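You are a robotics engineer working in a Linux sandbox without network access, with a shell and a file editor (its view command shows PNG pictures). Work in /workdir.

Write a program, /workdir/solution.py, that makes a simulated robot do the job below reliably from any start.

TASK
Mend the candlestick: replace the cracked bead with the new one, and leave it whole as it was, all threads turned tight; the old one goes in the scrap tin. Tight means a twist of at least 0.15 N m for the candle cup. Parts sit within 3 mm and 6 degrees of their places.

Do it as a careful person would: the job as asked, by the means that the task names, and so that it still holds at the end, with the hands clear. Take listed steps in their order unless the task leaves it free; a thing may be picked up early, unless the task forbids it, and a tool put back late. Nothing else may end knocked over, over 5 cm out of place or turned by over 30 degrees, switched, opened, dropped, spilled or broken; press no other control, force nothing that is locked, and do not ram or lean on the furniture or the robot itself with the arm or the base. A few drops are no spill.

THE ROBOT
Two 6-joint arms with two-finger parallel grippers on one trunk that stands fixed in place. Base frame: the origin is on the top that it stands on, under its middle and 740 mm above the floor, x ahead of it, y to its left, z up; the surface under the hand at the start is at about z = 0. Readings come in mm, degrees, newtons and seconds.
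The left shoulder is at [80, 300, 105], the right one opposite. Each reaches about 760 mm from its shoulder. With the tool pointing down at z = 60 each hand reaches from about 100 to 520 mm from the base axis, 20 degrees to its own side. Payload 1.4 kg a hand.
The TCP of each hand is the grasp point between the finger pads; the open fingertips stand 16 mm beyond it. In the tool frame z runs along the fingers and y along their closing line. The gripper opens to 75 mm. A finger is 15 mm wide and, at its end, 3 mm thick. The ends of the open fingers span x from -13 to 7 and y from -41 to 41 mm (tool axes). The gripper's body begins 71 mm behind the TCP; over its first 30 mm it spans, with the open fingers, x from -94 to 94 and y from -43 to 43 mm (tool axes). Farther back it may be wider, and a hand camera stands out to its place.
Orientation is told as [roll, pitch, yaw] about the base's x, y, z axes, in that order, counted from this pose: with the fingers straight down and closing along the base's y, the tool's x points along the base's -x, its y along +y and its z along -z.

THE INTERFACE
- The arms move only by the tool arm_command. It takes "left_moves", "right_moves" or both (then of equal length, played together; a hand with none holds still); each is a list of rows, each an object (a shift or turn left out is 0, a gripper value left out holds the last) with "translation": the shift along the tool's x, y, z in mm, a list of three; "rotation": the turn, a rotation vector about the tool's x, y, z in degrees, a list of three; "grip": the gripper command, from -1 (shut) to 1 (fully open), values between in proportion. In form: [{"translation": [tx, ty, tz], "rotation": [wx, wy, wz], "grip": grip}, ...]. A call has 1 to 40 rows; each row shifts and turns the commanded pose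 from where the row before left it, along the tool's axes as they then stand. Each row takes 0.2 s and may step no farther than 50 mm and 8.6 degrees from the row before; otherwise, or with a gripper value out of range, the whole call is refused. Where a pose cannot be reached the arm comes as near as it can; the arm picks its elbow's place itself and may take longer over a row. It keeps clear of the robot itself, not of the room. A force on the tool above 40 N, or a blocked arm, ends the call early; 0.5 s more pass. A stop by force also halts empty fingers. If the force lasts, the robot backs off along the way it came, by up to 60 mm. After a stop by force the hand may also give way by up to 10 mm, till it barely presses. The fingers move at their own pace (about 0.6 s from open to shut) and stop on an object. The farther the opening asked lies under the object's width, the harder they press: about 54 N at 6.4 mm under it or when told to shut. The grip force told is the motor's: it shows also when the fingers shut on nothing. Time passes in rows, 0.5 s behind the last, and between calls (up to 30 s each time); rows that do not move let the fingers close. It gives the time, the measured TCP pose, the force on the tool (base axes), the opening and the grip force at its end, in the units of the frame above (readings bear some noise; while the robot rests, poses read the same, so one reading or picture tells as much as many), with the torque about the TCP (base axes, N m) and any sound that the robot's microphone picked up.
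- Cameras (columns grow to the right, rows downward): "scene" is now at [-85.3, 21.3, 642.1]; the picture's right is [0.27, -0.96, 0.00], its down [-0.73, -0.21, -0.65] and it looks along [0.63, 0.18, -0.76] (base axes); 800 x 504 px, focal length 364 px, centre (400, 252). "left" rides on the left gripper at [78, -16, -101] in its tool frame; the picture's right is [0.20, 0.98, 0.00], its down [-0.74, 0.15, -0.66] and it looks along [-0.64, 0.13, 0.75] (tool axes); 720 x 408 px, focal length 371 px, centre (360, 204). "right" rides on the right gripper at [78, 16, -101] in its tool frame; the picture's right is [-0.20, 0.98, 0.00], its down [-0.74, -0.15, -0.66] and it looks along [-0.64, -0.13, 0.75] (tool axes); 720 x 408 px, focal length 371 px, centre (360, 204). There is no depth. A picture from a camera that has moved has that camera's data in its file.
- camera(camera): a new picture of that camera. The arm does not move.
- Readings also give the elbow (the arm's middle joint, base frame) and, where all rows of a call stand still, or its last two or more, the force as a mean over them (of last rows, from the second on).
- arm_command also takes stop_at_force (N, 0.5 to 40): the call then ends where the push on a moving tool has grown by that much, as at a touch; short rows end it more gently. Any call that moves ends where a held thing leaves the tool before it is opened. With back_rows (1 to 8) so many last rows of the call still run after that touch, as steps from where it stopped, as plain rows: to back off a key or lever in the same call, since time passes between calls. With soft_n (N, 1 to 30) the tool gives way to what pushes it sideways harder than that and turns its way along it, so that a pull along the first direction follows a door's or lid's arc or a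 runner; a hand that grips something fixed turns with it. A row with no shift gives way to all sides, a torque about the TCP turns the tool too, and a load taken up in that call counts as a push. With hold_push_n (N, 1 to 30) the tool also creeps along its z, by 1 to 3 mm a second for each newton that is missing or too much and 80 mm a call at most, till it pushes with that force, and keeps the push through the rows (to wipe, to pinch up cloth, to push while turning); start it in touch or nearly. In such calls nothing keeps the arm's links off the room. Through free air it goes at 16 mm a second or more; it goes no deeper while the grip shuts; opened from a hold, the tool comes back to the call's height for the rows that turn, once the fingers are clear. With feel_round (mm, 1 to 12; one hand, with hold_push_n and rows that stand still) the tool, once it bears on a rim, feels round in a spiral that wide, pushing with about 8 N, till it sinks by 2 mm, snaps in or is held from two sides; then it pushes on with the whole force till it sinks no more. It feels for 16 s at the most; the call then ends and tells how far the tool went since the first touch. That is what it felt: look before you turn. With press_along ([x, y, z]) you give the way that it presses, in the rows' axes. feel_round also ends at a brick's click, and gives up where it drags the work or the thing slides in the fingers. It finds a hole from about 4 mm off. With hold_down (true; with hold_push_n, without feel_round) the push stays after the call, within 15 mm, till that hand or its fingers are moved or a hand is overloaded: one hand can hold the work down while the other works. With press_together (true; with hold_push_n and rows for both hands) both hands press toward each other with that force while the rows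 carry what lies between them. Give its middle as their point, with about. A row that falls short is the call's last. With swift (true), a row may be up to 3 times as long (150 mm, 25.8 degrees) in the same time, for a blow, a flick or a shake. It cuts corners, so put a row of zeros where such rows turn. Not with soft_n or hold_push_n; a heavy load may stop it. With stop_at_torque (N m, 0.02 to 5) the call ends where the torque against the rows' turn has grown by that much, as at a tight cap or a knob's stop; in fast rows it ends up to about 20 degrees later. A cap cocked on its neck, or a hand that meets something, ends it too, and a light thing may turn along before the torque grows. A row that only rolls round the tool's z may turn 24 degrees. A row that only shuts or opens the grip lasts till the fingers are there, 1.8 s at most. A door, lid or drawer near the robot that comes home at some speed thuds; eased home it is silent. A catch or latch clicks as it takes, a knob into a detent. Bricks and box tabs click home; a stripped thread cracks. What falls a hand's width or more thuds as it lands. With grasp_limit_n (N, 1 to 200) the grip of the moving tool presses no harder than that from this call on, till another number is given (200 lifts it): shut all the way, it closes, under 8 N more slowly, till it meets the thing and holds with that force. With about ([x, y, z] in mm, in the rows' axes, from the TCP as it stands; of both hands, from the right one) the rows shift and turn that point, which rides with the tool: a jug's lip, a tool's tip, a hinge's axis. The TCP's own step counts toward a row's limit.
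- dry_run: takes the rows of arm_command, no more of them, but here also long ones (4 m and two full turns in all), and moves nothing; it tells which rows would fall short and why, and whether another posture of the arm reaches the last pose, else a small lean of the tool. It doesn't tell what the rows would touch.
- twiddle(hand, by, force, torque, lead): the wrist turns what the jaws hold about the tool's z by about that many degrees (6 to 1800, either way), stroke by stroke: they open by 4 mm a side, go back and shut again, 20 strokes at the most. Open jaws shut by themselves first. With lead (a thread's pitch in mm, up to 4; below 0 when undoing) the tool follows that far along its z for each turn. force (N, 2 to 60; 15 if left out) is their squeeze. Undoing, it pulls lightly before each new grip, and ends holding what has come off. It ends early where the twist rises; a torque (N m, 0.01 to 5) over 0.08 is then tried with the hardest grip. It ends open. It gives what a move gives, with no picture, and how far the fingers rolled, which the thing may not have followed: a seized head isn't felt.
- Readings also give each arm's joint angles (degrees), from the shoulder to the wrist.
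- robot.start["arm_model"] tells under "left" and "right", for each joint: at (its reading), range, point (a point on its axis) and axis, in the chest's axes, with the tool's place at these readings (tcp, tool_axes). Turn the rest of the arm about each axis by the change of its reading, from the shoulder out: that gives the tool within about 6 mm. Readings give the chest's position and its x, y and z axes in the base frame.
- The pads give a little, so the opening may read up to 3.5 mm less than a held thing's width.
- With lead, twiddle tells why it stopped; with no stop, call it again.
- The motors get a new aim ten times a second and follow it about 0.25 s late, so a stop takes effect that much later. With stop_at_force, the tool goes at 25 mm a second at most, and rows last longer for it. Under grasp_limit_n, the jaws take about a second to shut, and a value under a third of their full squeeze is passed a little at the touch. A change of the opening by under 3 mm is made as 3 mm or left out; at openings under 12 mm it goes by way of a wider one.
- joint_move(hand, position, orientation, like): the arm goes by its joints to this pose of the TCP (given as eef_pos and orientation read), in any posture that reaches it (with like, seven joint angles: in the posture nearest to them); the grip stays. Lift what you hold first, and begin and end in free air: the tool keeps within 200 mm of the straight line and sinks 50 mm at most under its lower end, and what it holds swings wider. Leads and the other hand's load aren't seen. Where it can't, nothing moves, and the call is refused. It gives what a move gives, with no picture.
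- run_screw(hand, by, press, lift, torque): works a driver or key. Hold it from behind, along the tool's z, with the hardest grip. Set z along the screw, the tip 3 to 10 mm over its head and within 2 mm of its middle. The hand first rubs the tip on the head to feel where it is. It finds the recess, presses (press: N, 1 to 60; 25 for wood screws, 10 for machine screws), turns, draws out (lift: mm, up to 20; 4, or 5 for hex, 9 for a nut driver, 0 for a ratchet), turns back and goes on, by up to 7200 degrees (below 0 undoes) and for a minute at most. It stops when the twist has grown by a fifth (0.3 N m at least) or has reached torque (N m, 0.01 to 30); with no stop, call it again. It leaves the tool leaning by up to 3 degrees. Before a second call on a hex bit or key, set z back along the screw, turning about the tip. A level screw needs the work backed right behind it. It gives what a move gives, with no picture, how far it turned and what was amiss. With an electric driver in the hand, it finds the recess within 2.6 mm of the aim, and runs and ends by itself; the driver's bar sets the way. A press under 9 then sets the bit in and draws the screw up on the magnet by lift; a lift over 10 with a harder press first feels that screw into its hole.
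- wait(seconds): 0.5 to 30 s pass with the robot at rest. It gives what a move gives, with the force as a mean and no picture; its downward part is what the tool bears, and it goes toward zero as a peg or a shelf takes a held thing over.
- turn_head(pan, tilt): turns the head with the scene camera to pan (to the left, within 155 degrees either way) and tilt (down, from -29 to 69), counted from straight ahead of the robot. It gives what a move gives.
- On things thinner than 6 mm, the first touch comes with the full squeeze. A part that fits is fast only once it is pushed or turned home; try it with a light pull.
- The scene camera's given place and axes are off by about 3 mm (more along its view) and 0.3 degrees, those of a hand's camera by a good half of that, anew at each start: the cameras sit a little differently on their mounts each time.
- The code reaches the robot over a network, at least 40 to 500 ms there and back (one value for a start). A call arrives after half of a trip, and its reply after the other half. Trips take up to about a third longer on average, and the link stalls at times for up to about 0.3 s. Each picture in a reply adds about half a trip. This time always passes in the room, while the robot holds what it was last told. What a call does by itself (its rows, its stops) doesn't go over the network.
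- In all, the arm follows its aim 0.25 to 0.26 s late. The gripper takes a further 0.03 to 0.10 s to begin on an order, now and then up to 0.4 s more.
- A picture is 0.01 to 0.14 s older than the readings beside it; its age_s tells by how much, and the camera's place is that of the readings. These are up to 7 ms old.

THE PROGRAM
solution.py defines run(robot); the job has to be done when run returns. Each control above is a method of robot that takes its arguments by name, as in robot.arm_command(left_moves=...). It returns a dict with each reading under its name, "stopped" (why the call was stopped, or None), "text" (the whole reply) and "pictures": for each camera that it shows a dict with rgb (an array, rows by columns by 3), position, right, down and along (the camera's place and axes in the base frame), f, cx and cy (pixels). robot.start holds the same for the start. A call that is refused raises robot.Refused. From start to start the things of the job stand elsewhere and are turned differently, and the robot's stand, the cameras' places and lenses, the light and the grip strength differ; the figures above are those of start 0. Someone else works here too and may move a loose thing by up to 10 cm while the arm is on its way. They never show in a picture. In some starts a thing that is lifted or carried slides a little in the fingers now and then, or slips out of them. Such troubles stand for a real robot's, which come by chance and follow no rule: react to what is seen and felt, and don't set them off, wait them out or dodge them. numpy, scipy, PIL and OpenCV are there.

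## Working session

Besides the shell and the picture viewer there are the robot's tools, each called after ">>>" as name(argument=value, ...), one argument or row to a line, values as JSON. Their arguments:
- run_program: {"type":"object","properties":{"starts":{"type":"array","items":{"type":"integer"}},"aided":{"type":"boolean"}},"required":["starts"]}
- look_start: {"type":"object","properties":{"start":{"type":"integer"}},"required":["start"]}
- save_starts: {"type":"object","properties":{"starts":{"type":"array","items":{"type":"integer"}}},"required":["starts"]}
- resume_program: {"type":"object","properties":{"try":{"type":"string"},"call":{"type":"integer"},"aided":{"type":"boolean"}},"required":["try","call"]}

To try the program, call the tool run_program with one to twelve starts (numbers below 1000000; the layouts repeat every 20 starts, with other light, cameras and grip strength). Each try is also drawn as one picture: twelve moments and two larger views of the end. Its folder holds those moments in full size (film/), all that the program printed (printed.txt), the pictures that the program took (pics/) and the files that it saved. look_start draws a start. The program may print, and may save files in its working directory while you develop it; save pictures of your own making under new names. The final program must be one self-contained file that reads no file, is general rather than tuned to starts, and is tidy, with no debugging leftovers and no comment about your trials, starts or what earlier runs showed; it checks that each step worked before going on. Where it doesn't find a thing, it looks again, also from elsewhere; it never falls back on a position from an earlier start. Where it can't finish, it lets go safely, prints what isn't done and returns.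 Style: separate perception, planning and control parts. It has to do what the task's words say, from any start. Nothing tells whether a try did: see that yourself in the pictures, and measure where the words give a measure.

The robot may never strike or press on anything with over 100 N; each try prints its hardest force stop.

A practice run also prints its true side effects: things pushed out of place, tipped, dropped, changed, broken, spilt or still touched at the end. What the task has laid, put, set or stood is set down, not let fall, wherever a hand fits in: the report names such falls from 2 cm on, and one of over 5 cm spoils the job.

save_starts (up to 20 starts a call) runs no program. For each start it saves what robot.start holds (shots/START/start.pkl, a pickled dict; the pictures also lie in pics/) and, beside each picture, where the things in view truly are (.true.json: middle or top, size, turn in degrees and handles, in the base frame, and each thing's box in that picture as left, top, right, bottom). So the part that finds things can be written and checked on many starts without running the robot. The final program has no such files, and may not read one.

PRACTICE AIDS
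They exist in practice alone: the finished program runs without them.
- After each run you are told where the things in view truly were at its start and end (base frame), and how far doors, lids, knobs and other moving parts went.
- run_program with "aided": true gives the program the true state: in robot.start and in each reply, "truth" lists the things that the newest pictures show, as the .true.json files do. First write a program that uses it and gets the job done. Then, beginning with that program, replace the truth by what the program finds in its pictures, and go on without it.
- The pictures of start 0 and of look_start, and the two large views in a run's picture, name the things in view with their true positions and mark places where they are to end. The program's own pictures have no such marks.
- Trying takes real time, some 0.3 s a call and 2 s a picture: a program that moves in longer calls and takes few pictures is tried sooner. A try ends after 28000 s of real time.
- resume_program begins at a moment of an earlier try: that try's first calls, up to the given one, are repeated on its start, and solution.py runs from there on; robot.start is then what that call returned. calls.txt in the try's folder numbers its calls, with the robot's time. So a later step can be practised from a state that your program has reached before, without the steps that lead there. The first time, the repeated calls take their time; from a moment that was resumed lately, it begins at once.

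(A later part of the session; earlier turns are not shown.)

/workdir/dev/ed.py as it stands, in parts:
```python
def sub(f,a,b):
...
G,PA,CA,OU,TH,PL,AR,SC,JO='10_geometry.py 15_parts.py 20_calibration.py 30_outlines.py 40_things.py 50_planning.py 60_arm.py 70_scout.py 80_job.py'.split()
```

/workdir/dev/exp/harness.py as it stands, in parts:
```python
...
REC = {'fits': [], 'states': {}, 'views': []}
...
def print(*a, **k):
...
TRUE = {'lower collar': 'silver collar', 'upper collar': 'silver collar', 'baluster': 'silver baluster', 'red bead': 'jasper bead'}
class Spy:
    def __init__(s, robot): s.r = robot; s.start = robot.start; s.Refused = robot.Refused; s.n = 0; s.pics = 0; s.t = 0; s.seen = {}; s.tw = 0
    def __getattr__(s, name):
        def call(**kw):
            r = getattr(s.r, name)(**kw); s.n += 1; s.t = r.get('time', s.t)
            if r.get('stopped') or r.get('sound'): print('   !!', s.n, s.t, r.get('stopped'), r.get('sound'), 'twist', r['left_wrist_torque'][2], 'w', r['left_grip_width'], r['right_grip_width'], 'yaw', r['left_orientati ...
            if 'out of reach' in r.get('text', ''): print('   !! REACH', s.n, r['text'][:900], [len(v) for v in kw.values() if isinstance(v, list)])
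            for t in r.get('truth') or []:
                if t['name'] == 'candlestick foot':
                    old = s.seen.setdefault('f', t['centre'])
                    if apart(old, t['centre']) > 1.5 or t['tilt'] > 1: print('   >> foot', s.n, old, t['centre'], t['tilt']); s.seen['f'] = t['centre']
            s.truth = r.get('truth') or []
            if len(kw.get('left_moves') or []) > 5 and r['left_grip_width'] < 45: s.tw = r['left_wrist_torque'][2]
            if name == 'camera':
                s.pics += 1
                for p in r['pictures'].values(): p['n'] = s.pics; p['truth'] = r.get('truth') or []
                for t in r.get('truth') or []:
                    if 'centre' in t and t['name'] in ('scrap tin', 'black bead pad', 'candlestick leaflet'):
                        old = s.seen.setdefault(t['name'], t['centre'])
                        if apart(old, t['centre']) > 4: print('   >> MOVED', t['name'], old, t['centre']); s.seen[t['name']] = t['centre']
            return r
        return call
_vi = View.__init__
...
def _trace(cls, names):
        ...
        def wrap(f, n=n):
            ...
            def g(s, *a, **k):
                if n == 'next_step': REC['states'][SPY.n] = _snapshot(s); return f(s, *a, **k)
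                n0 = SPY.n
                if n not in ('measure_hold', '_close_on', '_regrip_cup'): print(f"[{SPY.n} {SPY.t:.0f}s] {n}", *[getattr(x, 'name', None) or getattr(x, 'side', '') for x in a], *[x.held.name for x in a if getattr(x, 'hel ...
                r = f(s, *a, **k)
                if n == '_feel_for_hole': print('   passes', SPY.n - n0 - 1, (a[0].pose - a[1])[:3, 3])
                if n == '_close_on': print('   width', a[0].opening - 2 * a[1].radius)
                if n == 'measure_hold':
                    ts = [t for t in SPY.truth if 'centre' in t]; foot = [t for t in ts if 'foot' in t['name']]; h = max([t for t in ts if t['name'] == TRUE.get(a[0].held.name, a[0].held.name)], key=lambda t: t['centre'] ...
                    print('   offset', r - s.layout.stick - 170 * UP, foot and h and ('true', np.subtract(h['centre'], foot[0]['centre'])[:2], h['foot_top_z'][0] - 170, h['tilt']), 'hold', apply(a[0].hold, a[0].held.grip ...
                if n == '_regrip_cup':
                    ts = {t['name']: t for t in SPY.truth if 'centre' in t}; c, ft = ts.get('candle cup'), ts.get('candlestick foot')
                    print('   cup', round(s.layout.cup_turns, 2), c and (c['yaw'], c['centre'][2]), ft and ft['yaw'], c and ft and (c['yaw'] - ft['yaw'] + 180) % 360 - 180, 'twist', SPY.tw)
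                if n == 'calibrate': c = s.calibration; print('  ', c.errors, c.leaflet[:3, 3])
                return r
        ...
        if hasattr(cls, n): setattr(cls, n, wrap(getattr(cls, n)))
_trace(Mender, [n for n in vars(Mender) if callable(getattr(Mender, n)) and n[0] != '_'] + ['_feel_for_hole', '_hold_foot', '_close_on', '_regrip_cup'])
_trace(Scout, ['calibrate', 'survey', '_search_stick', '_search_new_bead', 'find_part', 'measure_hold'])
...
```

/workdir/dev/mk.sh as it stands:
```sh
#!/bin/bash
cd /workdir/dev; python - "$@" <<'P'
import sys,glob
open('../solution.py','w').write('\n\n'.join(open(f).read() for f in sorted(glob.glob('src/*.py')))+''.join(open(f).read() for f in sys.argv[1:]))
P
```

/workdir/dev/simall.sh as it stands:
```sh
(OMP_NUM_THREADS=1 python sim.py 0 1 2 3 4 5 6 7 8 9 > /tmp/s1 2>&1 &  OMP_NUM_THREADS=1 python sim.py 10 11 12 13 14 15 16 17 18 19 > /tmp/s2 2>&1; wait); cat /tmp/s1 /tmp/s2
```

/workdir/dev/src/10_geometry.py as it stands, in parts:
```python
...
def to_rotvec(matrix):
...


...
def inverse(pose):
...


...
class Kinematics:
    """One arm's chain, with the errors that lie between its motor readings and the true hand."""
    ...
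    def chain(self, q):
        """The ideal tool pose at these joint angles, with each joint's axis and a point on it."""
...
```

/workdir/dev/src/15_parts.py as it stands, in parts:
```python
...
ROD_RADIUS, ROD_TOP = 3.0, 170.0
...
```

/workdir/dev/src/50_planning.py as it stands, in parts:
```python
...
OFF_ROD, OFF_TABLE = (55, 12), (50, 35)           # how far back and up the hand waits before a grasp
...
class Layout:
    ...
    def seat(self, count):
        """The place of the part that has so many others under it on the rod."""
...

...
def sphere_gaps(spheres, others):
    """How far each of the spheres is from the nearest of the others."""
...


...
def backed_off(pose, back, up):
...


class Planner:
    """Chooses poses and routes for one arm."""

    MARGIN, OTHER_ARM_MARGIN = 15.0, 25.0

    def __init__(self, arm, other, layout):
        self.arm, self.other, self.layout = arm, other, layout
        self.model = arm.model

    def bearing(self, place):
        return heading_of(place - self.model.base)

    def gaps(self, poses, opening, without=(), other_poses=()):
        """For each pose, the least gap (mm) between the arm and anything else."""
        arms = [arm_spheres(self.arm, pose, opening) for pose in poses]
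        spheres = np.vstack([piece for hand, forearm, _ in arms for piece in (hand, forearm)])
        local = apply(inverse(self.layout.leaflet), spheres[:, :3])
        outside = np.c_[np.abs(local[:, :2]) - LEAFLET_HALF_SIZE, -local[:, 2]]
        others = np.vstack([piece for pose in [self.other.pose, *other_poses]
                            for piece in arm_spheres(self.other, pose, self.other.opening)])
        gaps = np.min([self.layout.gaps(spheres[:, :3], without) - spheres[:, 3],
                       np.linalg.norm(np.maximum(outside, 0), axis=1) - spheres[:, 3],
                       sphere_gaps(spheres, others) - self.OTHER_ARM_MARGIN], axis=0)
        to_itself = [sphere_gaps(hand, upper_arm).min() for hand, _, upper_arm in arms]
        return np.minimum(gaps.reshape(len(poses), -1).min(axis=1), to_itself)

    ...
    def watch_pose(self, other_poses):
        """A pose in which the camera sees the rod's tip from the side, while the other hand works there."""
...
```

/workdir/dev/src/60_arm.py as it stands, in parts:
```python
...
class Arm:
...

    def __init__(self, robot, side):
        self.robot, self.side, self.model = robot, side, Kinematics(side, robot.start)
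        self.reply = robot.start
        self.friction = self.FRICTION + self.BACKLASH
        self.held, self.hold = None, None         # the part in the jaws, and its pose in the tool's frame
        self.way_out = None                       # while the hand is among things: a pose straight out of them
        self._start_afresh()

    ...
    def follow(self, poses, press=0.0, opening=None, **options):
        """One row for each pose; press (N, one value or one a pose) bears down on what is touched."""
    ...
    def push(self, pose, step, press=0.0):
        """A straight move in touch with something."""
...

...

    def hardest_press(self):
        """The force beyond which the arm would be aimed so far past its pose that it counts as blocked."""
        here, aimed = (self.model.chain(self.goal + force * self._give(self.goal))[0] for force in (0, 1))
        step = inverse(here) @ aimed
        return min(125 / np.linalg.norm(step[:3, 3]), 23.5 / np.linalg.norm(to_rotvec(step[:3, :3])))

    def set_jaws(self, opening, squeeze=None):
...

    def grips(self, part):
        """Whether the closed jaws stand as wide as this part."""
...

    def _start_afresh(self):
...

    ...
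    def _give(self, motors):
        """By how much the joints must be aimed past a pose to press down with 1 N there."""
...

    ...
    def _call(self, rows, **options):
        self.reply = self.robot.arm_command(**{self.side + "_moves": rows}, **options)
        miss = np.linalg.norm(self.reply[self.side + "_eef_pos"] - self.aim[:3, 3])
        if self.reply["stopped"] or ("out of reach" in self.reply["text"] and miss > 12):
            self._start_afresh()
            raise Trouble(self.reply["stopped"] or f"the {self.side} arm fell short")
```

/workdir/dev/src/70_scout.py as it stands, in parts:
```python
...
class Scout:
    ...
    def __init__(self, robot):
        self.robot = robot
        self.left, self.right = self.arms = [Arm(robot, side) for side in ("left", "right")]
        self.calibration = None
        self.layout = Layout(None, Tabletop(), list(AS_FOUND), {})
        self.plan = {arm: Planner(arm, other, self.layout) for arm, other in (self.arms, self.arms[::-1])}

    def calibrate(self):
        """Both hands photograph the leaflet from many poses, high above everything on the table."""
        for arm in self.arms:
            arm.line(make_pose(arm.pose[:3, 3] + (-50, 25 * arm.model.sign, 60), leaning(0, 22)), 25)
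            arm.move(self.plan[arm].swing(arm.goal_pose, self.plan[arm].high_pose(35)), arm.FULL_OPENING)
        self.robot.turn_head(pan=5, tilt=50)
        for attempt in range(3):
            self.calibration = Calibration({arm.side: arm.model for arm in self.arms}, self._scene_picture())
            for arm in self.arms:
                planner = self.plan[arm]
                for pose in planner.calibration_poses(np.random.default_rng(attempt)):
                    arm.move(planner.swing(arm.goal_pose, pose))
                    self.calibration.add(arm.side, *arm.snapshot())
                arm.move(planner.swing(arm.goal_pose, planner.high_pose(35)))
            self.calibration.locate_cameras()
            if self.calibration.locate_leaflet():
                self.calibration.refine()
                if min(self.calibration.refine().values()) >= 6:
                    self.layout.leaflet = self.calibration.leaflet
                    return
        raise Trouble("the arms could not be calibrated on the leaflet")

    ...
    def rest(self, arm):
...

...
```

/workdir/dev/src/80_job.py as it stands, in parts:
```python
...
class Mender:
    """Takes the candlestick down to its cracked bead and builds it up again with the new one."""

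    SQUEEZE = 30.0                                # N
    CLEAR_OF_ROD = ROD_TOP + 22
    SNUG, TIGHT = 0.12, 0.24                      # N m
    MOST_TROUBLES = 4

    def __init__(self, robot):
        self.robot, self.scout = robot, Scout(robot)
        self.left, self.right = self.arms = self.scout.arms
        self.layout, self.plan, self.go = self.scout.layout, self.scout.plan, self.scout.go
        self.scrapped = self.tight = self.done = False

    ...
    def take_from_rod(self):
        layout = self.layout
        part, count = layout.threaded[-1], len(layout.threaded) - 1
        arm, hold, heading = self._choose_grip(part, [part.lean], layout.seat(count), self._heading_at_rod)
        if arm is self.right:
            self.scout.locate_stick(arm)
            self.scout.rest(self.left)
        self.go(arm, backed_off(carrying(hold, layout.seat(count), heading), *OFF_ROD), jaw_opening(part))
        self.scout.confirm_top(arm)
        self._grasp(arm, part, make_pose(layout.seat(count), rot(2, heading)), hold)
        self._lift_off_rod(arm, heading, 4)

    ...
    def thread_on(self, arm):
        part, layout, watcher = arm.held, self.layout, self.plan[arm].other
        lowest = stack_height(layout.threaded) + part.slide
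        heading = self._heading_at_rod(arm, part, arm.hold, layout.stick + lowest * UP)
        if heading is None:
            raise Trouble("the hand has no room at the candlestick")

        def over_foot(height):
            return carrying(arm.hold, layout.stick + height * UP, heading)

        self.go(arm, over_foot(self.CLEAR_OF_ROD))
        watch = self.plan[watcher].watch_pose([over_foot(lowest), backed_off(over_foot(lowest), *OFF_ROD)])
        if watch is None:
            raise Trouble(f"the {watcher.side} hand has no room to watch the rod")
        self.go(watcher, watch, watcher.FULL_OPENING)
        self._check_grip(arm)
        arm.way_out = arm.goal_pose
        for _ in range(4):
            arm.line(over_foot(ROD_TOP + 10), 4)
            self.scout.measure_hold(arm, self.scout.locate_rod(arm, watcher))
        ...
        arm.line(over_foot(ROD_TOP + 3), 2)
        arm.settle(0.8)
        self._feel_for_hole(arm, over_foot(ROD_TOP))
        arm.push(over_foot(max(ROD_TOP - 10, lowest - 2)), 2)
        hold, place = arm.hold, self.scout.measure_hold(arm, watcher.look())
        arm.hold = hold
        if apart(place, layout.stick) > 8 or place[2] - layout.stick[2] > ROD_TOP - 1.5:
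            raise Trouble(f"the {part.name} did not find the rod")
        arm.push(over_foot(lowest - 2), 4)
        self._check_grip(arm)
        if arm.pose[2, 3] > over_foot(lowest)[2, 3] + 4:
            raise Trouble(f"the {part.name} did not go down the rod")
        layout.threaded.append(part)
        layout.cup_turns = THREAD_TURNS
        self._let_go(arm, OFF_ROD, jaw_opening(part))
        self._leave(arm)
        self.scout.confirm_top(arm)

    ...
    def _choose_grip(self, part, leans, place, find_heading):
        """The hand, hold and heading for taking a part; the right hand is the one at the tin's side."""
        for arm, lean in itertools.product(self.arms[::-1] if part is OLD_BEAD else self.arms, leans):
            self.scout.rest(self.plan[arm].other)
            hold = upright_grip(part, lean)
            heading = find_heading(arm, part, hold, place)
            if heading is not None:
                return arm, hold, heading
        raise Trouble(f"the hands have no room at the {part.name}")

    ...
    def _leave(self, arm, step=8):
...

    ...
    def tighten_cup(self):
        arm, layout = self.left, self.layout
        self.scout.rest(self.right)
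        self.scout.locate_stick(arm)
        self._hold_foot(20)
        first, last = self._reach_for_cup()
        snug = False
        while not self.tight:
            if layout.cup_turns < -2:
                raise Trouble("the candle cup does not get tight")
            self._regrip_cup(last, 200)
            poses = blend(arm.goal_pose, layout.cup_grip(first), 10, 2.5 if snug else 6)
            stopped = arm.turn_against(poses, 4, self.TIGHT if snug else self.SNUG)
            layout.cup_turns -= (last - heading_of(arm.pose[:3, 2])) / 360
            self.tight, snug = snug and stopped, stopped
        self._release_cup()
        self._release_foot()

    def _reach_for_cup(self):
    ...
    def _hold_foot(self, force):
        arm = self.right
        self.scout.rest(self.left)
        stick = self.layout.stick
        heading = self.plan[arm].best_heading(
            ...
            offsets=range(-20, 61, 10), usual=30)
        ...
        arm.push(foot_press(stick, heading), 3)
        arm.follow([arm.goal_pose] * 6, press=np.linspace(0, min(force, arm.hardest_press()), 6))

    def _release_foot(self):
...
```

```bash
cd /workdir/dev; cat ed.py; cat > /tmp/p.py <<'P'
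from ed import *
sub(AR,'''    def __init__(self, robot, side):
        self.robot, self.side, self.model = robot, side, Kinematics(side, robot.start)
        self.reply = robot.start
''','''    def __init__(self, robot, side):
        self.robot, self.side, self.model = robot, side, Kinematics(side, robot.start)
        self.other, self.reply = None, robot.start
''')
sub(AR,'''        if self.reply["stopped"] or ("out of reach" in self.reply["text"] and miss > 12):
            self._start_afresh()
''','''        if self.reply["stopped"]:                 # a stop makes both arms aim at where they are
            self.other.reply = self.reply
            self.other._start_afresh()
        if self.reply["stopped"] or ("out of reach" in self.reply["text"] and miss > 12):
            self._start_afresh()
''')
sub(AR,'''    def hardest_press(self):
        """The force beyond which the arm would be aimed so far past its pose that it counts as blocked."""
        here, aimed = (self.model.chain(self.goal + force * self._give(self.goal))[0] for force in (0, 1))
        step = inverse(here) @ aimed
        return min(125 / np.linalg.norm(step[:3, 3]), 23.5 / np.linalg.norm(to_rotvec(step[:3, :3])))
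''','''    def bear_down(self, force):
        """Presses down where the hand is, but is not aimed so far past that it would count as blocked."""
        step = inverse(self.model.chain(self.goal)[0]) @ self.model.chain(self.goal + self._give(self.goal))[0]
        force = min(force, 125 / np.linalg.norm(step[:3, 3]), 23.5 / np.linalg.norm(to_rotvec(step[:3, :3])))
        self.follow([self.goal_pose] * 6, press=np.linspace(0, force, 6))
''')
sub(SC,'''        self.calibration = None
''','''        self.left.other, self.right.other = self.right, self.left
        self.calibration = None
''')
sub(SC,'''{arm: Planner(arm, other, self.layout) for arm, other in (self.arms, self.arms[::-1])}''','''{arm: Planner(arm, self.layout) for arm in self.arms}''')
sub(PL,'''    MARGIN, OTHER_ARM_MARGIN = 15.0, 25.0

    def __init__(self, arm, other, layout):
        self.arm, self.other, self.layout = arm, other, layout
''','''    MARGIN, OTHER_ARM_MARGIN, WORKING_ARM_MARGIN = 15.0, 25.0, 45.0

    def __init__(self, arm, layout):
        self.arm, self.other, self.layout = arm, arm.other, layout
''')
sub(PL,'''                       sphere_gaps(spheres, others) - self.OTHER_ARM_MARGIN], axis=0)''','''                       sphere_gaps(spheres, others) - margin], axis=0)''')
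sub(PL,'''        gaps = np.min([self.layout.gaps(''','''        margin = self.WORKING_ARM_MARGIN if other_poses else self.OTHER_ARM_MARGIN
        gaps = np.min([self.layout.gaps(''')
sub(JO,'''part, layout, watcher = arm.held, self.layout, self.plan[arm].other''','''part, layout, watcher = arm.held, self.layout, arm.other''')
sub(JO,'''self.scout.rest(self.plan[arm].other)''','''self.scout.rest(arm.other)''')
sub(JO,'''watch_pose([over_foot(lowest), backed_off(over_foot(lowest), *OFF_ROD)])''','''watch_pose([over_foot(ROD_TOP - 12)])''')
sub(JO,'''        arm.push(over_foot(lowest - 2), 4)
''','''        self.scout.rest(watcher)
        arm.push(over_foot(lowest - 2), 4)
''')
sub(JO,'''        arm.follow([arm.goal_pose] * 6, press=np.linspace(0, min(force, arm.hardest_press()), 6))
''','''        arm.bear_down(force)
''')
sub(JO,'''            self.tight, snug = snug and stopped, stopped
''','''            self.tight, snug = snug and stopped, stopped
            if stopped:
                self.right.bear_down(20)
''')
sub(JO,'SNUG, TIGHT = 0.12, 0.24 ','SNUG, TIGHT = 0.12, 0.27 ')
sub(JO,'''self._choose_grip(part, [part.lean], layout.seat(count), self._heading_at_rod)''','''self._choose_grip(part, leans, layout.seat(count), self._heading_at_rod)''')
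sub(JO,'''        part, count = layout.threaded[-1], len(layout.threaded) - 1
''','''        part, count = layout.threaded[-1], len(layout.threaded) - 1
        leans = [part.lean - less for less in (0, 3, 6)]
''')
sub(JO,'''        for arm in self.arms:
            if arm.held and not arm.grips(arm.held):
                arm.held = None
            if arm.way_out is not None:
                if not arm.held and arm.opening > 10:
                    arm.set_jaws(arm.opening + 25)
                self._leave(arm)
        for arm in self.arms:
            self.scout.rest(arm)
''','''        for arm in sorted(self.arms, key=lambda arm: arm.way_out is not None):
            if arm.held and not arm.grips(arm.held):
                arm.held = None
            if arm.way_out is not None:
                if not arm.held and arm.opening > 10:
                    arm.set_jaws(arm.opening + 25)
                self._leave(arm)
            self.scout.rest(arm)
''')
P
./py /tmp/p.py; python - <<'P'
s=open('/workdir/dev/exp/harness.py').read()
a=s.index("                for t in r.get('truth') or []:\n                    if 'centre' in t and t['name'] in ('scrap tin'"); b=s.index("            return r\n        return call")
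s=s[:a]+'''            tcps = [r.get(k + '_eef_pos') for k in ('left', 'right')] if 'left_eef_pos' in r else s.tcps
            held = [TRUE.get(a.held.name, a.held.name) for a in MENDER.arms if a.held] if 'MENDER' in globals() else []
            for t in s.truth:
                if 'centre' not in t or t['name'] in ('silver collar', 'stick tin'): continue
                old, was = s.seen.get(t['name'], (t['centre'], None))
                near = t['name'] in held or min(np.linalg.norm(np.subtract(p, t['centre'])) for p in tcps + s.tcps) < 70
                if np.linalg.norm(np.subtract(old, t['centre'])) > 8 and not near and not was and not (t['centre'][2] > 40 and 'foot' not in t['name']): print('   >> MOVED', t['name'], old, t['centre'], t.get('tilt'))
                s.seen[t['name']] = (t['centre'], near)
            s.tcps = tcps
'''+s[b:]
s=s.replace("s.tw = 0\n","s.tw = 0; s.tcps = [robot.start['left_eef_pos'], robot.start['right_eef_pos']]\n",1)
s=s.replace("print('   !! REACH', s.n, r['text'][:900], [len(v) for v in kw.values() if isinstance(v, list)])","print('   !! REACH', s.n, [l for l in r['text'].split(chr(10)) if 'out of reach' in l], r['left_eef_pos'], r['right_eef_pos'])")
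s=s.replace("""                if n == 'calibrate':""","""                if n == '_release_cup':
                    ts = {t['name']: t for t in SPY.truth if 'centre' in t}; c, ft = ts.get('candle cup'), ts.get('candlestick foot')
                    print('CUP', round(s.layout.cup_turns, 2), c and ft and (c['yaw'] - ft['yaw'] + 180) % 360 - 180, 'from', REC.get('rel0'))
                if n == '_regrip_cup' and s.layout.cup_turns == 4: REC['rel0'] = c and ft and (c['yaw'] - ft['yaw'] + 180) % 360 - 180
                if n == 'calibrate':""").replace("'_regrip_cup'])","'_regrip_cup', '_release_cup'])")
open('/workdir/dev/exp/harness.py','w').write(s)
P
./mk.sh; cat lib.py | head -20; bash simall.sh
```

```text
def sub(f,a,b):
    f='/workdir/dev/src/'+f; s=open(f).read(); assert s.count(a)==1,(f,a,s.count(a)); open(f,'w').write(s.replace(a,b))
def between(f,a,b,new):
    f='/workdir/dev/src/'+f; s=open(f).read(); i=s.index(a); j=s.index(b,i) if b else len(s); open(f,'w').write(s[:i]+new+s[j:])
G,PA,CA,OU,TH,PL,AR,SC,JO='10_geometry.py 15_parts.py 20_calibration.py 30_outlines.py 40_things.py 50_planning.py 60_arm.py 70_scout.py 80_job.py'.split()
import glob,os
_d=os.path.dirname(os.path.abspath(__file__))
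exec(compile(''.join(open(f).read() for f in sorted(glob.glob(_d+'/src/*.py'))),'solution_src','exec'))
import pickle,time,sys
np.set_printoptions(suppress=True,linewidth=200,precision=2)
0 [310. 150.] ok 377 3430 60 few 0 [('stroke', 100), 107, 107, 112, 112, 112, 112, 112, ('stroke', 100)] slowest (0.9, 3, (38, 'take_from_rod')) legs 3 gap (19, '_look_at') 15
1 [226. -52.] ok 385 3388 59 few 1 [('stroke', 100), 111, 111, 111, 111, 111, 111, 111, ('stroke', 100)] slowest (0.5, 2, (22, 'thread_on')) legs 2 gap (18, '_look_at') 17
2 [193. 152.] ok 383 3571 56 few 0 [('stroke', 100), 227, 112, 112, 112, 107, 117, 122, ('stroke', 100)] slowest (0.8, 3, (40, 'take_from_rod')) legs 3 gap (17, 'take_from_table') 17
3 [127. 107.] ok 396 3721 59 few 1 [('stroke', 100), 257, 142, 141, 142, 147, 147, 212, ('stroke', 100)] slowest (0.8, 3, (40, 'take_from_rod')) legs 3 gap (17, '_look_at') 21
4 [243.  39.] ok 372 3325 60 few 0 [('stroke', 100), 107, 107, 107, 107, 107, 117, 107, ('stroke', 100)] slowest (0.4, 2, (69, '_look_at')) legs 2 gap (19, 'take_from_table') 14
5 [313. 192.] ok 375 3448 60 few 0 [('stroke', 100), 106, 111, 111, 106, 106, 116, 106, ('stroke', 100)] slowest (0.6, 2, (23, '_look_at')) legs 2 gap (21, 'take_from_table') 18
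6 [342. 126.] ok 372 3367 60 few 0 [('stroke', 100), 108, 108, 108, 108, 108, 108, 108, ('stroke', 100)] slowest (0.4, 2, (23, 'thread_on')) legs 2 gap (16, 'park') 13
7 [318. 116.] ok 377 3421 60 few 0 [('stroke', 100), 104, 104, 104, 104, 104, 114, 104, ('stroke', 100)] slowest (0.5, 2, (49, '_look_at')) legs 3 gap (17, '_look_at') 14
8 [206. 147.] ok 382 3494 56 few 0 [('stroke', 100), 108, 108, 108, 148, 103, 113, 118, ('stroke', 100)] slowest (1.3, 3, (32, 'take_from_rod')) legs 3 gap (19, '_look_at') 16
9 [168.  94.] ok 380 3442 56 few 0 [('stroke', 100), 117, 117, 117, 132, 132, 147, 147, ('stroke', 100)] slowest (0.9, 3, (42, 'take_from_rod')) legs 3 gap (19, 'take_from_table') 15
10 [179.  68.] ok 401 3661 64 few 0 [('stroke', 100), 225, 225, 120, 120, 135, 135, 135, ('stroke', 100)] slowest (0.6, 2, (70, '_look_at')) legs 3 gap (17, '_look_at') 19
11 [202.  73.] ok 386 3559 60 few 0 [('stroke', 100), 217, 217, 112, 112, 127, 127, 127, ('stroke', 100)] slowest (0.4, 2, (23, 'thread_on')) legs 2 gap (18, 'take_from_table') 16
12 [235.  59.] ok 384 3466 63 few 1 [('stroke', 100), 103, 103, 108, 108, 108, 108, 108, ('stroke', 100)] slowest (0.4, 2, (42, 'take_from_rod')) legs 2 gap (18, 'take_from_table') 14
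13 [342. 137.] ok 378 3370 60 few 0 [('stroke', 100), 107, 107, 107, 107, 107, 117, 107, ('stroke', 100)] slowest (0.4, 2, (27, 'put_in_tin')) legs 3 gap (20, 'take_from_table') 14
14 [294. 161.] ok 395 3547 64 few 0 [('stroke', 100), 104, 104, 109, 109, 104, 114, 104, ('stroke', 100)] slowest (0.7, 3, (34, 'take_from_rod')) legs 3 gap (16, 'thread_on') 13
15 [179.   0.] ok 413 3358 60 few 0 [('stroke', 80), 127, 127, 127, 127, 127, 127, 127, ('stroke', 80)] slowest (0.4, 2, (23, 'thread_on')) legs 2 gap (19, 'take_from_table') 13
16 [384. 106.] ok 375 3308 58 few 2 [('stroke', 100), 112, 112, 112, 112, 112, 112, 112, ('stroke', 100)] slowest (0.3, 2, (46, '_look_at')) legs 2 gap (22, '_hold_foot') 12
17 [280.  71.] ok 373 3317 60 few 0 [('stroke', 100), 105, 105, 105, 105, 105, 115, 105, ('stroke', 100)] slowest (0.3, 2, (39, 'take_from_rod')) legs 2 gap (18, 'take_from_table') 12
18 [390.  93.] ok 375 3288 58 few 2 [('stroke', 100), 112, 112, 112, 112, 112, 112, 112, ('stroke', 100)] slowest (0.3, 2, (45, 'park')) legs 2 gap (7, 'take_from_table') 12
19 [322.  50.] ok 383 3492 63 few 1 [('stroke', 100), 107, 107, 107, 107, 107, 117, 107, ('stroke', 100)] slowest (0.4, 2, (23, 'thread_on')) legs 2 gap (18, '_look_at') 15
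```

```bash
cd /workdir/dev; ./mk.sh exp/harness.py
```

```text
(no output)
```

>>> run_program(
  starts=[21,23,24,26,27,28,29,30],
  aided=true,
)

```text
start 21: the program ran to its end; ended at 1442 s after 622 calls; force stops 0; side effects: none; picture: runs/037_start21/film.png
truly, at the start (base frame, mm): candlestick foot middle [226.0, -52.0, 85.0], turned -103.0 degrees; new bead middle [277.0, 211.0, 22.0], turned -92.0 degrees; silver collar middle [226.0, -52.0, 70.0], turned -103.0 degrees; silver baluster middle [226.0, -52.0, 96.0], turned -103.0 degrees; silver collar middle [226.0, -52.0, 122.0], turned -103.0 degrees; drip pan middle [226.0, -52.0, 155.0], turned -103.0 degrees; candle cup middle [226.0, -52.0, 180.0], turned -103.0 degrees; cracked bead middle [226.0, -52.0, 50.0], turned -103.0 degrees; stick tin top [285.0, -207.0, 4.0], turned -70.0 degrees; scrap tin middle [285.0, -207.0, 14.0], turned -70.0 degrees; black bead pad middle [277.0, 211.0, 4.0], turned -92.0 degrees; candlestick leaflet middle [518.0, -7.0, 133.0], turned -80.0 degrees
truly, at the end (base frame, mm): candlestick foot middle [226.0, -45.0, 85.0], turned -96.0 degrees; new bead middle [226.0, -45.0, 50.0], turned -82.0 degrees; silver collar middle [226.0, -45.0, 70.0], turned -99.0 degrees; silver baluster middle [226.0, -45.0, 96.0], turned -105.0 degrees; silver collar middle [226.0, -45.0, 122.0], turned -82.0 degrees; jasper bead middle [226.0, -45.0, 138.0], turned -84.0 degrees; drip pan middle [226.0, -45.0, 155.0], turned -88.0 degrees; candle cup middle [226.0, -45.0, 180.0], turned -160.0 degrees; cracked bead middle [283.0, -207.0, 21.0], turned -133.0 degrees; stick tin top [285.0, -207.0, 4.0], turned -70.0 degrees; black bead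 pad middle [277.0, 211.0, 4.0], turned -92.0 degrees; scrap tin middle [285.0, -207.0, 14.0], turned -70.0 degrees
422 Trouble: the red bead did not go down the rod.
611 CUP -0.19 -64.0 from -11.0
622 END 622 1441.3 110 cpu 72

start 23: the program ran to its end; ended at 1697 s after 694 calls; force stops 0; side effects: none; picture: runs/037_start23/film.png
truly, at the start (base frame, mm): candlestick foot middle [127.0, 107.0, 85.0], turned -104.0 degrees; silver collar middle [127.0, 107.0, 70.0], turned -104.0 degrees; silver baluster middle [127.0, 107.0, 96.0], turned -104.0 degrees; silver collar middle [127.0, 107.0, 122.0], turned -104.0 degrees; drip pan middle [127.0, 107.0, 155.0], turned -104.0 degrees; candle cup middle [127.0, 107.0, 180.0], turned -104.0 degrees; cracked bead middle [127.0, 107.0, 50.0], turned -104.0 degrees; stick tin top [204.0, -48.0, 4.0], turned -117.0 degrees; candlestick leaflet middle [470.0, 174.0, 133.0], turned -104.0 degrees; black bead pad middle [199.0, 367.0, 4.0], turned -92.0 degrees; scrap tin middle [204.0, -48.0, 14.0], turned -117.0 degrees
truly, at the end (base frame, mm): candlestick foot middle [126.0, 108.0, 85.0], turned -105.0 degrees; new bead middle [126.0, 108.0, 50.0], turned -163.0 degrees; silver collar middle [126.0, 108.0, 70.0], turned -89.0 degrees; silver baluster middle [126.0, 108.0, 96.0], turned -104.0 degrees; silver collar middle [126.0, 108.0, 122.0], turned -104.0 degrees; jasper bead middle [126.0, 108.0, 138.0], turned -105.0 degrees; drip pan middle [126.0, 108.0, 155.0], turned -105.0 degrees; candle cup middle [126.0, 108.0, 180.0], turned -172.0 degrees; cracked bead middle [200.0, -58.0, 18.0], turned -137.0 degrees; stick tin top [204.0, -48.0, 4.0], turned -117.0 degrees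; black bead pad middle [199.0, 367.0, 4.0], turned -92.0 degrees; candlestick leaflet middle [470.0, 174.0, 133.0], turned -104.0 degrees
494 Trouble: the candle cup did not find the rod.
531 Trouble: the candle cup did not find the rod.
571 Trouble: the candle cup did not find the rod.
685 CUP -0.21 -67.0 from -13.0
694 END 694 1696.2 119 cpu 76

start 24: the program ran to its end; ended at 576 s after 262 calls; force stops 0; side effects: none; picture: runs/037_start24/film.png
truly, at the start (base frame, mm): candlestick foot middle [243.0, 39.0, 85.0], turned -68.0 degrees; new bead middle [297.0, 199.0, 22.0], turned -73.0 degrees; silver collar middle [243.0, 39.0, 70.0], turned -68.0 degrees; silver baluster middle [243.0, 39.0, 96.0], turned -68.0 degrees; silver collar middle [243.0, 39.0, 122.0], turned -68.0 degrees; drip pan middle [243.0, 39.0, 155.0], turned -68.0 degrees; candle cup middle [243.0, 39.0, 180.0], turned -68.0 degrees; cracked bead middle [243.0, 39.0, 50.0], turned -68.0 degrees; stick tin top [316.0, -184.0, 4.0], turned -67.0 degrees; black bead pad middle [297.0, 199.0, 4.0], turned -73.0 degrees; scrap tin middle [316.0, -184.0, 14.0], turned -67.0 degrees; candlestick leaflet middle [587.0, 88.0, 133.0], turned -91.0 degrees
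truly, at the end (base frame, mm): candlestick foot middle [243.0, 42.0, 85.0], turned -67.0 degrees; new bead middle [297.0, 199.0, 22.0], turned -73.0 degrees; silver collar middle [244.0, 42.0, 70.0], turned -73.0 degrees; silver collar middle [470.0, 378.0, 6.0], turned 0.0 degrees; drip pan middle [401.0, 313.0, 7.0], turned -9.0 degrees; candle cup middle [431.0, 4.0, 19.0], turned -48.0 degrees; cracked bead middle [243.0, 42.0, 50.0], turned -67.0 degrees; stick tin top [316.0, -184.0, 4.0], turned -67.0 degrees; black bead pad middle [297.0, 199.0, 4.0], turned -73.0 degrees; scrap tin middle [316.0, -184.0, 14.0], turned -67.0 degrees
201 Trouble: stopped in row 6 (left hand): the held thing left the tool.
221 Trouble: the lower collar was not found.
239 Trouble: the lower collar was not found.
257 Trouble: the lower collar was not found.
262 END 262 575.4 74 cpu 40

start 26: the program ran to its end; ended at 1298 s after 549 calls; force stops 0; side effects: none; picture: runs/037_start26/film.png
truly, at the start (base frame, mm): candlestick foot middle [342.0, 126.0, 85.0], turned -111.0 degrees; new bead middle [332.0, 270.0, 22.0], turned -97.0 degrees; silver collar middle [342.0, 126.0, 70.0], turned -111.0 degrees; silver baluster middle [342.0, 126.0, 96.0], turned -111.0 degrees; silver collar middle [342.0, 126.0, 122.0], turned -111.0 degrees; drip pan middle [342.0, 126.0, 155.0], turned -111.0 degrees; candle cup middle [342.0, 126.0, 180.0], turned -111.0 degrees; cracked bead middle [342.0, 126.0, 50.0], turned -111.0 degrees; stick tin top [330.0, -94.0, 4.0], turned -66.0 degrees; black bead pad middle [332.0, 270.0, 4.0], turned -97.0 degrees; scrap tin middle [330.0, -94.0, 14.0], turned -66.0 degrees; candlestick leaflet middle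 [579.0, 89.0, 133.0], turned -102.0 degrees
truly, at the end (base frame, mm): candlestick foot middle [346.0, 128.0, 85.0], turned -107.0 degrees; new bead middle [346.0, 128.0, 50.0], turned -89.0 degrees; silver collar middle [347.0, 128.0, 70.0], turned -107.0 degrees; silver baluster middle [347.0, 128.0, 96.0], turned -107.0 degrees; silver collar middle [347.0, 128.0, 122.0], turned -93.0 degrees; jasper bead middle [346.0, 128.0, 138.0], turned -48.0 degrees; drip pan middle [346.0, 128.0, 155.0], turned -94.0 degrees; candle cup middle [346.0, 128.0, 180.0], turned -150.0 degrees; cracked bead middle [325.0, -100.0, 18.0], turned -129.0 degrees; stick tin top [330.0, -94.0, 4.0], turned -66.0 degrees; black bead pad middle [332.0, 270.0, 4.0], turned -97.0 degrees; scrap tin middle [330.0, -94.0, 14.0], turned -66.0 degrees
539 CUP -0.15 -43.0 from 2.0
549 END 549 1297.5 101 cpu 55

start 27: the program ran to its end; ended at 1290 s after 557 calls; force stops 0; side effects: none; picture: runs/037_start27/film.png
truly, at the start (base frame, mm): candlestick foot middle [318.0, 116.0, 85.0], turned -124.0 degrees; new bead middle [332.0, 298.0, 22.0], turned -101.0 degrees; silver collar middle [318.0, 116.0, 70.0], turned -124.0 degrees; silver baluster middle [318.0, 116.0, 96.0], turned -124.0 degrees; silver collar middle [318.0, 116.0, 122.0], turned -124.0 degrees; drip pan middle [318.0, 116.0, 155.0], turned -124.0 degrees; candle cup middle [318.0, 116.0, 180.0], turned -124.0 degrees; cracked bead middle [318.0, 116.0, 50.0], turned -124.0 degrees; stick tin top [263.0, -79.0, 4.0], turned -75.0 degrees; black bead pad middle [332.0, 298.0, 4.0], turned -101.0 degrees; candlestick leaflet middle [562.0, 90.0, 133.0], turned -86.0 degrees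; scrap tin middle [263.0, -79.0, 14.0], turned -75.0 degrees
truly, at the end (base frame, mm): candlestick foot middle [320.0, 115.0, 85.0], turned -122.0 degrees; new bead middle [320.0, 115.0, 50.0], turned -89.0 degrees; silver collar middle [320.0, 116.0, 70.0], turned -123.0 degrees; silver baluster middle [320.0, 116.0, 96.0], turned -123.0 degrees; silver collar middle [320.0, 115.0, 122.0], turned -109.0 degrees; jasper bead middle [320.0, 115.0, 138.0], turned -63.0 degrees; drip pan middle [320.0, 115.0, 155.0], turned -64.0 degrees; candle cup middle [320.0, 115.0, 180.0], turned -171.0 degrees; cracked bead middle [264.0, -80.0, 20.0], turned -114.0 degrees; stick tin top [263.0, -79.0, 4.0], turned -75.0 degrees; black bead pad middle [331.0, 298.0, 4.0], turned -101.0 degrees; scrap tin middle [263.0, -79.0, 14.0], turned -75.0 degrees
547 CUP -0.21 -49.0 from 10.0
557 END 557 1289.6 101 cpu 57

start 28: the program ran to its end; ended at 1252 s after 574 calls; force stops 0; side effects: none; picture: runs/037_start28/film.png
truly, at the start (base frame, mm): candlestick foot middle [206.0, 147.0, 85.0], turned -117.0 degrees; new bead middle [332.0, 226.0, 22.0], turned -84.0 degrees; silver collar middle [206.0, 147.0, 70.0], turned -117.0 degrees; silver baluster middle [206.0, 147.0, 96.0], turned -117.0 degrees; silver collar middle [206.0, 147.0, 122.0], turned -117.0 degrees; drip pan middle [206.0, 147.0, 155.0], turned -117.0 degrees; candle cup middle [206.0, 147.0, 180.0], turned -117.0 degrees; cracked bead middle [206.0, 147.0, 50.0], turned -117.0 degrees; stick tin top [313.0, -186.0, 4.0], turned -104.0 degrees; black bead pad middle [332.0, 226.0, 4.0], turned -84.0 degrees; scrap tin middle [313.0, -186.0, 14.0], turned -104.0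 degrees; candlestick leaflet middle [603.0, 23.0, 133.0], turned -89.0 degrees
truly, at the end (base frame, mm): candlestick foot middle [234.0, 149.0, 85.0], turned -172.0 degrees; new bead middle [234.0, 149.0, 50.0], turned -169.0 degrees; silver collar middle [234.0, 149.0, 70.0], turned -176.0 degrees; silver baluster middle [234.0, 149.0, 96.0], turned -176.0 degrees; silver collar middle [234.0, 149.0, 122.0], turned 153.0 degrees; jasper bead middle [234.0, 149.0, 138.0], turned 169.0 degrees; drip pan middle [233.0, 149.0, 154.0], turned 157.0 degrees; candle cup middle [234.0, 149.0, 180.0], turned 97.0 degrees; cracked bead middle [300.0, -187.0, 18.0], turned 177.0 degrees; stick tin top [313.0, -185.0, 4.0], turned -104.0 degrees; black bead pad middle [332.0, 226.0, 4.0], turned -84.0 degrees; scrap tin middle [313.0, -185.0, 14.0], turned -104.0 degrees
531 Trouble: stopped in row 8 (left hand): the held thing left the tool.
566 CUP -0.48 -91.0 from -7.0
574 END 574 1251.8 105 cpu 62

start 29: the program ran to its end; ended at 95 s after 52 calls; force stops 0; side effects: none; picture: runs/037_start29/film.png
truly, at the start (base frame, mm): candlestick foot middle [168.0, 94.0, 85.0], turned -119.0 degrees; new bead middle [294.0, 138.0, 22.0], turned -79.0 degrees; silver collar middle [168.0, 94.0, 70.0], turned -119.0 degrees; silver baluster middle [168.0, 94.0, 96.0], turned -119.0 degrees; silver collar middle [168.0, 94.0, 122.0], turned -119.0 degrees; drip pan middle [168.0, 94.0, 155.0], turned -119.0 degrees; candle cup middle [168.0, 94.0, 180.0], turned -119.0 degrees; cracked bead middle [168.0, 94.0, 50.0], turned -119.0 degrees; stick tin top [332.0, -237.0, 4.0], turned -96.0 degrees; scrap tin middle [332.0, -237.0, 14.0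], turned -96.0 degrees; black bead pad middle [294.0, 138.0, 4.0], turned -79.0 degrees; candlestick leaflet middle [564.0, -68.0, 133.0], turned -75.0 degrees
truly, at the end (base frame, mm): candlestick foot middle [168.0, 94.0, 85.0], turned -119.0 degrees; new bead middle [294.0, 138.0, 22.0], turned -79.0 degrees; silver collar middle [168.0, 94.0, 70.0], turned -119.0 degrees; silver baluster middle [168.0, 94.0, 96.0], turned -119.0 degrees; silver collar middle [168.0, 94.0, 122.0], turned -119.0 degrees; drip pan middle [168.0, 94.0, 155.0], turned -119.0 degrees; candle cup middle [168.0, 94.0, 180.0], turned -119.0 degrees; cracked bead middle [168.0, 94.0, 50.0], turned -119.0 degrees; stick tin top [332.0, -237.0, 4.0], turned -96.0 degrees; black bead pad middle [294.0, 138.0, 4.0], turned -79.0 degrees; scrap tin middle [332.0, -237.0, 14.0], turned -96.0 degrees
52 END 52 94.5 24 cpu 19

start 30: the program ran to its end; ended at 924 s after 432 calls; force stops 0; side effects: none; picture: runs/037_start30/film.png
truly, at the start (base frame, mm): candlestick foot middle [179.0, 68.0, 85.0], turned -118.0 degrees; new bead middle [237.0, 334.0, 22.0], turned -88.0 degrees; silver collar middle [179.0, 68.0, 70.0], turned -118.0 degrees; silver baluster middle [179.0, 68.0, 96.0], turned -118.0 degrees; silver collar middle [179.0, 68.0, 122.0], turned -118.0 degrees; drip pan middle [179.0, 68.0, 155.0], turned -118.0 degrees; candle cup middle [179.0, 68.0, 180.0], turned -118.0 degrees; cracked bead middle [179.0, 68.0, 50.0], turned -118.0 degrees; stick tin top [263.0, -135.0, 4.0], turned -59.0 degrees; black bead pad middle [237.0, 334.0, 4.0], turned -88.0 degrees; scrap tin middle [263.0, -135.0, 14.0], turned -59.0 degrees; candlestick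 leaflet middle [522.0, 2.0, 133.0], turned -80.0 degrees
truly, at the end (base frame, mm): candlestick foot middle [177.0, 67.0, 85.0], turned -119.0 degrees; new bead middle [178.0, 66.0, 50.0], turned -60.0 degrees; silver collar middle [178.0, 66.0, 70.0], turned -89.0 degrees; silver baluster middle [178.0, 66.0, 96.0], turned -102.0 degrees; silver collar middle [270.0, 540.0, 6.0], turned -17.0 degrees; jasper bead middle [345.0, 47.0, 10.0], turned -112.0 degrees; drip pan middle [470.0, 336.0, 7.0], turned -47.0 degrees; candle cup middle [338.0, 159.0, 19.0], turned -81.0 degrees; cracked bead middle [255.0, -138.0, 18.0], turned 171.0 degrees; stick tin top [263.0, -135.0, 4.0], turned -59.0 degrees; black bead pad middle [237.0, 334.0, 4.0], turned -88.0 degrees; scrap tin middle [263.0, -135.0, 14.0], turned -59.0 degrees
371 Trouble: stopped in row 6 (left hand): the held thing left the tool.
391 Trouble: the upper collar was not found.
409 Trouble: the upper collar was not found.
427 Trouble: the upper collar was not found.
432 END 432 923.5 112 cpu 55
```

```bash
cd /workdir/dev; echo 29; tail -22 ../runs/037_start29/log.txt | cut -c1-170; echo 24; grep -B7 -A8 "left the tool" ../runs/037_start24/log.txt | head -24| cut -c1-190; echo 30; grep -B9 -A8 -m1 "left the tool" ../runs/037_start30/log.txt | cut -c1-190; echo 28;  grep -B9 -A32 -m1 "left the tool" ../runs/037_start28/log.txt | cut -c1-170
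```

```text
29
   !! 52 94.5 stopped in row 20 (left hand): the arm was blocked (upper arm on something outside) None twist 0.01 w 75.0 75.0 yaw -48.8
["stack"], arm)
  File "solution.py", line 1453, in _look_at
    self.go(arm, pose, arm.FULL_OPENING)
    ~~~~~~~^^^^^^^^^^^^^^^^^^^^^^^^^^^^^
  File "solution.py", line 1328, in go
    arm.move(leg, opening)
    ~~~~~~~~^^^^^^^^^^^^^^
  File "solution.py", line 1183, in move
    self.follow(poses, opening=opening)
    ~~~~~~~~~~~^^^^^^^^^^^^^^^^^^^^^^^^
  File "solution.py", line 1179, in follow
    self._send(commands, opening, **options)
    ~~~~~~~~~~^^^^^^^^^^^^^^^^^^^^^^^^^^^^^^
  File "solution.py", line 1259, in _send
    self._call(rows[first:first + 40], **options)
    ~~~~~~~~~~^^^^^^^^^^^^^^^^^^^^^^^^^^^^^^^^^^^
  File "solution.py", line 1269, in _call
    raise Trouble(self.reply["stopped"] or f"the {self.side} arm fell short")
<run_path>.Trouble: stopped in row 20 (left hand): the arm was blocked (upper arm on something outside)

END 52 94.5 24 cpu 19
24
   confirm_stick #[37] 0.40 at [231.1  38.   -1.1] d [-0.9 -0.7 -0.5] | candlestick foot err [-11.9  -4.   -1.1] t0 y-67.0
   width -2.0
[188 426s] park left baluster
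   confirm_part #[38] 0.44 at [306.8 470.8  -4. ] d [ 1.  -1.2 -4. ] | silver baluster err [-12.2  -0.2  -4. ] t0 y24.0
[194 440s] take_from_rod
   confirm_stick #[39] 0.38 at [231.2  38.1  -0.6] d [0.1 0.1 0.5] | candlestick foot err [-11.8  -3.9  -0.6] t0 y-67.0
   width -1.8000000000000007
   !! 201 453.7 stopped in row 6 (left hand): the held thing left the tool None twist 0.0 w 17.5 0.0 yaw -57.6
Trouble: stopped in row 6 (left hand): the held thing left the tool.
[201 454s] recover
   locate_stick #[40, 41] 0.36 at [229.2  40.7   1.8] d [-2.   2.7  1.8] | candlestick foot err [-13.8  -1.3   1.8] t0 y-67.0
[208 474s] find_part lower collar
Trouble: the lower collar was not found.
[221 491s] recover
   locate_stick #[51, 52] 0.35 at [228.8  41.1   2.3] d [-0.3  0.3  2.3] | candlestick foot err [-14.2  -0.9   2.3] t0 y-67.0
[226 508s] find_part lower collar
Trouble: the lower collar was not found.
30
   passes 0 [-2.8  3.4 -9.9]
   measure_hold #[73] 0.21 at [167.8  66.8 163.1] d [ 1.  -1.2  0.4] | silver baluster err [-8.2 -0.1  1.1] t4 y-103.0
   offset [ 0.3 -0.  -8.1] ('true', ([-1.,  0.]), -10.0, 4) hold [-0.2  0.   9.9]
   confirm_stick #[74] 0.37 at [166.4  65.8   0.6] d [-1.1 -1.1 -0.6] | candlestick foot err [-10.6  -1.2   0.6] t0 y-119.0
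[359 780s] take_from_table upper collar
   locate_part #[75] 0.52 at [261.3 534.8   1. ] d [-2.4 -5.6  3.6] | silver collar err [-12.7  -5.2   1. ] t0 y-19.0
   locate_part #[76] 0.53 at [261.5 538.5  -1.7] d [-2.2 -2.   1. ] | silver collar err [-12.5  -1.5  -1.7] t0 y-19.0
   confirm_part #[77] 0.52 at [261.8 538.   -1.3] d [ 0.4 -0.5  0.1] | silver collar err [-12.2  -2.   -1.3] t0 y-19.0
   width -1.1000000000000014
   !! 371 804.2 stopped in row 6 (left hand): the held thing left the tool None twist 0.0 w 16.6 74.8 yaw 34.2
Trouble: stopped in row 6 (left hand): the held thing left the tool.
[371 804s] recover
   locate_stick #[78, 79] 0.35 at [164.8  66.7   1.5] d [-1.7  0.8  1.5] | candlestick foot err [-12.2  -0.3   1.5] t0 y-119.0
[378 820s] find_part upper collar
Trouble: the upper collar was not found.
[391 838s] recover
   locate_stick #[89, 90] 0.34 at [164.8  66.3   1.5] d [ 0.  -0.3  1.5] | candlestick foot err [-12.2  -0.7   1.5] t0 y-119.0
[396 855s] find_part upper collar
28
   cup 0.66 (127.0, 181.0) -117.0 -116.0 twist 0.03
   cup 0.38 (28.0, 180.0) -117.0 145.0 twist 0.07
   cup 0.1 (-72.0, 180.0) -117.0 45.0 twist 0.03
   !! 517 1117.4 stopped in row 15 (left hand): the torque grew by the amount asked None twist -0.02 w 31.9 0.0 yaw -86.0
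   cup -0.13 (-154.0, 180.0) -116.0 -38.0 twist -0.02
   >> foot 522 [207.0, 147.0, 85.0] [222.0, 147.0, 85.0] 0
   cup -0.39 (113.0, 180.0) -157.0 -90.0 twist 0.47
   !! 526 1145.3 stopped in row 4 (left hand): the torque grew by the amount asked None twist -0.09 w 28.8 0.0 yaw -10.5
   cup -0.43 (113.0, 180.0) -158.0 -89.0 twist -0.09
   !! 531 1153.7 stopped in row 8 (left hand): the held thing left the tool None twist 0.01 w 22.9 0.0 yaw -19.6
   >> foot 531 [222.0, 147.0, 85.0] [226.0, 148.0, 85.0] 0
Trouble: stopped in row 8 (left hand): the held thing left the tool.
[531 1154s] recover
   locate_stick #[100] 0.32 at [214.  151.4   3.5] d [15.   7.3  3.5] | candlestick foot err [-12.    3.4   3.5] t0 y-161.0
[538 1176s] tighten_cup
   locate_stick #[101] 0.43 at [219.6 146.4  -0.7] d [ 5.7 -5.  -0.7] | candlestick foot err [-6.4 -1.6 -0.7] t0 y-161.0
[540 1178s] _hold_foot 
   confirm_stick #[102] 0.40 at [217.7 146.8   1.3] d [-2.   0.4  2. ] | candlestick foot err [-8.3 -1.2  1.3] t0 y-161.0
   confirm_stick #[103] 0.40 at [219.2 145.8  -0.5] d [-0.5 -0.6  0.1] | candlestick foot err [-6.8 -2.2 -0.5] t0 y-161.0
   cup -0.43 (109.0, 180.0) -161.0 -90.0 twist 0.01
   !! 557 1215.5 stopped in row 2 (left hand): the torque grew by the amount asked None twist 0.0 w 31.5 0.0 yaw 5.5
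   >> foot 557 [226.0, 148.0, 85.0] [228.0, 148.0, 85.0] 0
   cup -0.43 (111.0, 180.0) -159.0 -90.0 twist 0.0
   !! 562 1224.4 stopped in row 9 (left hand): the torque grew by the amount asked None twist 0.08 w 31.5 0.0 yaw -11.2
   >> foot 562 [228.0, 148.0, 85.0] [234.0, 149.0, 85.0] 0
[563 1226s] _release_cup
CUP -0.48 -91.0 from -7.0
[570 1243s] inspect
   locate_stick #[104] 0.40 at [224.8 147.3  -1.2] d [ 5.7  1.5 -1.2] | candlestick foot err [-9.2 -1.7 -1.2] t0 y-172.0
END 574 1251.8 105 cpu 62
```

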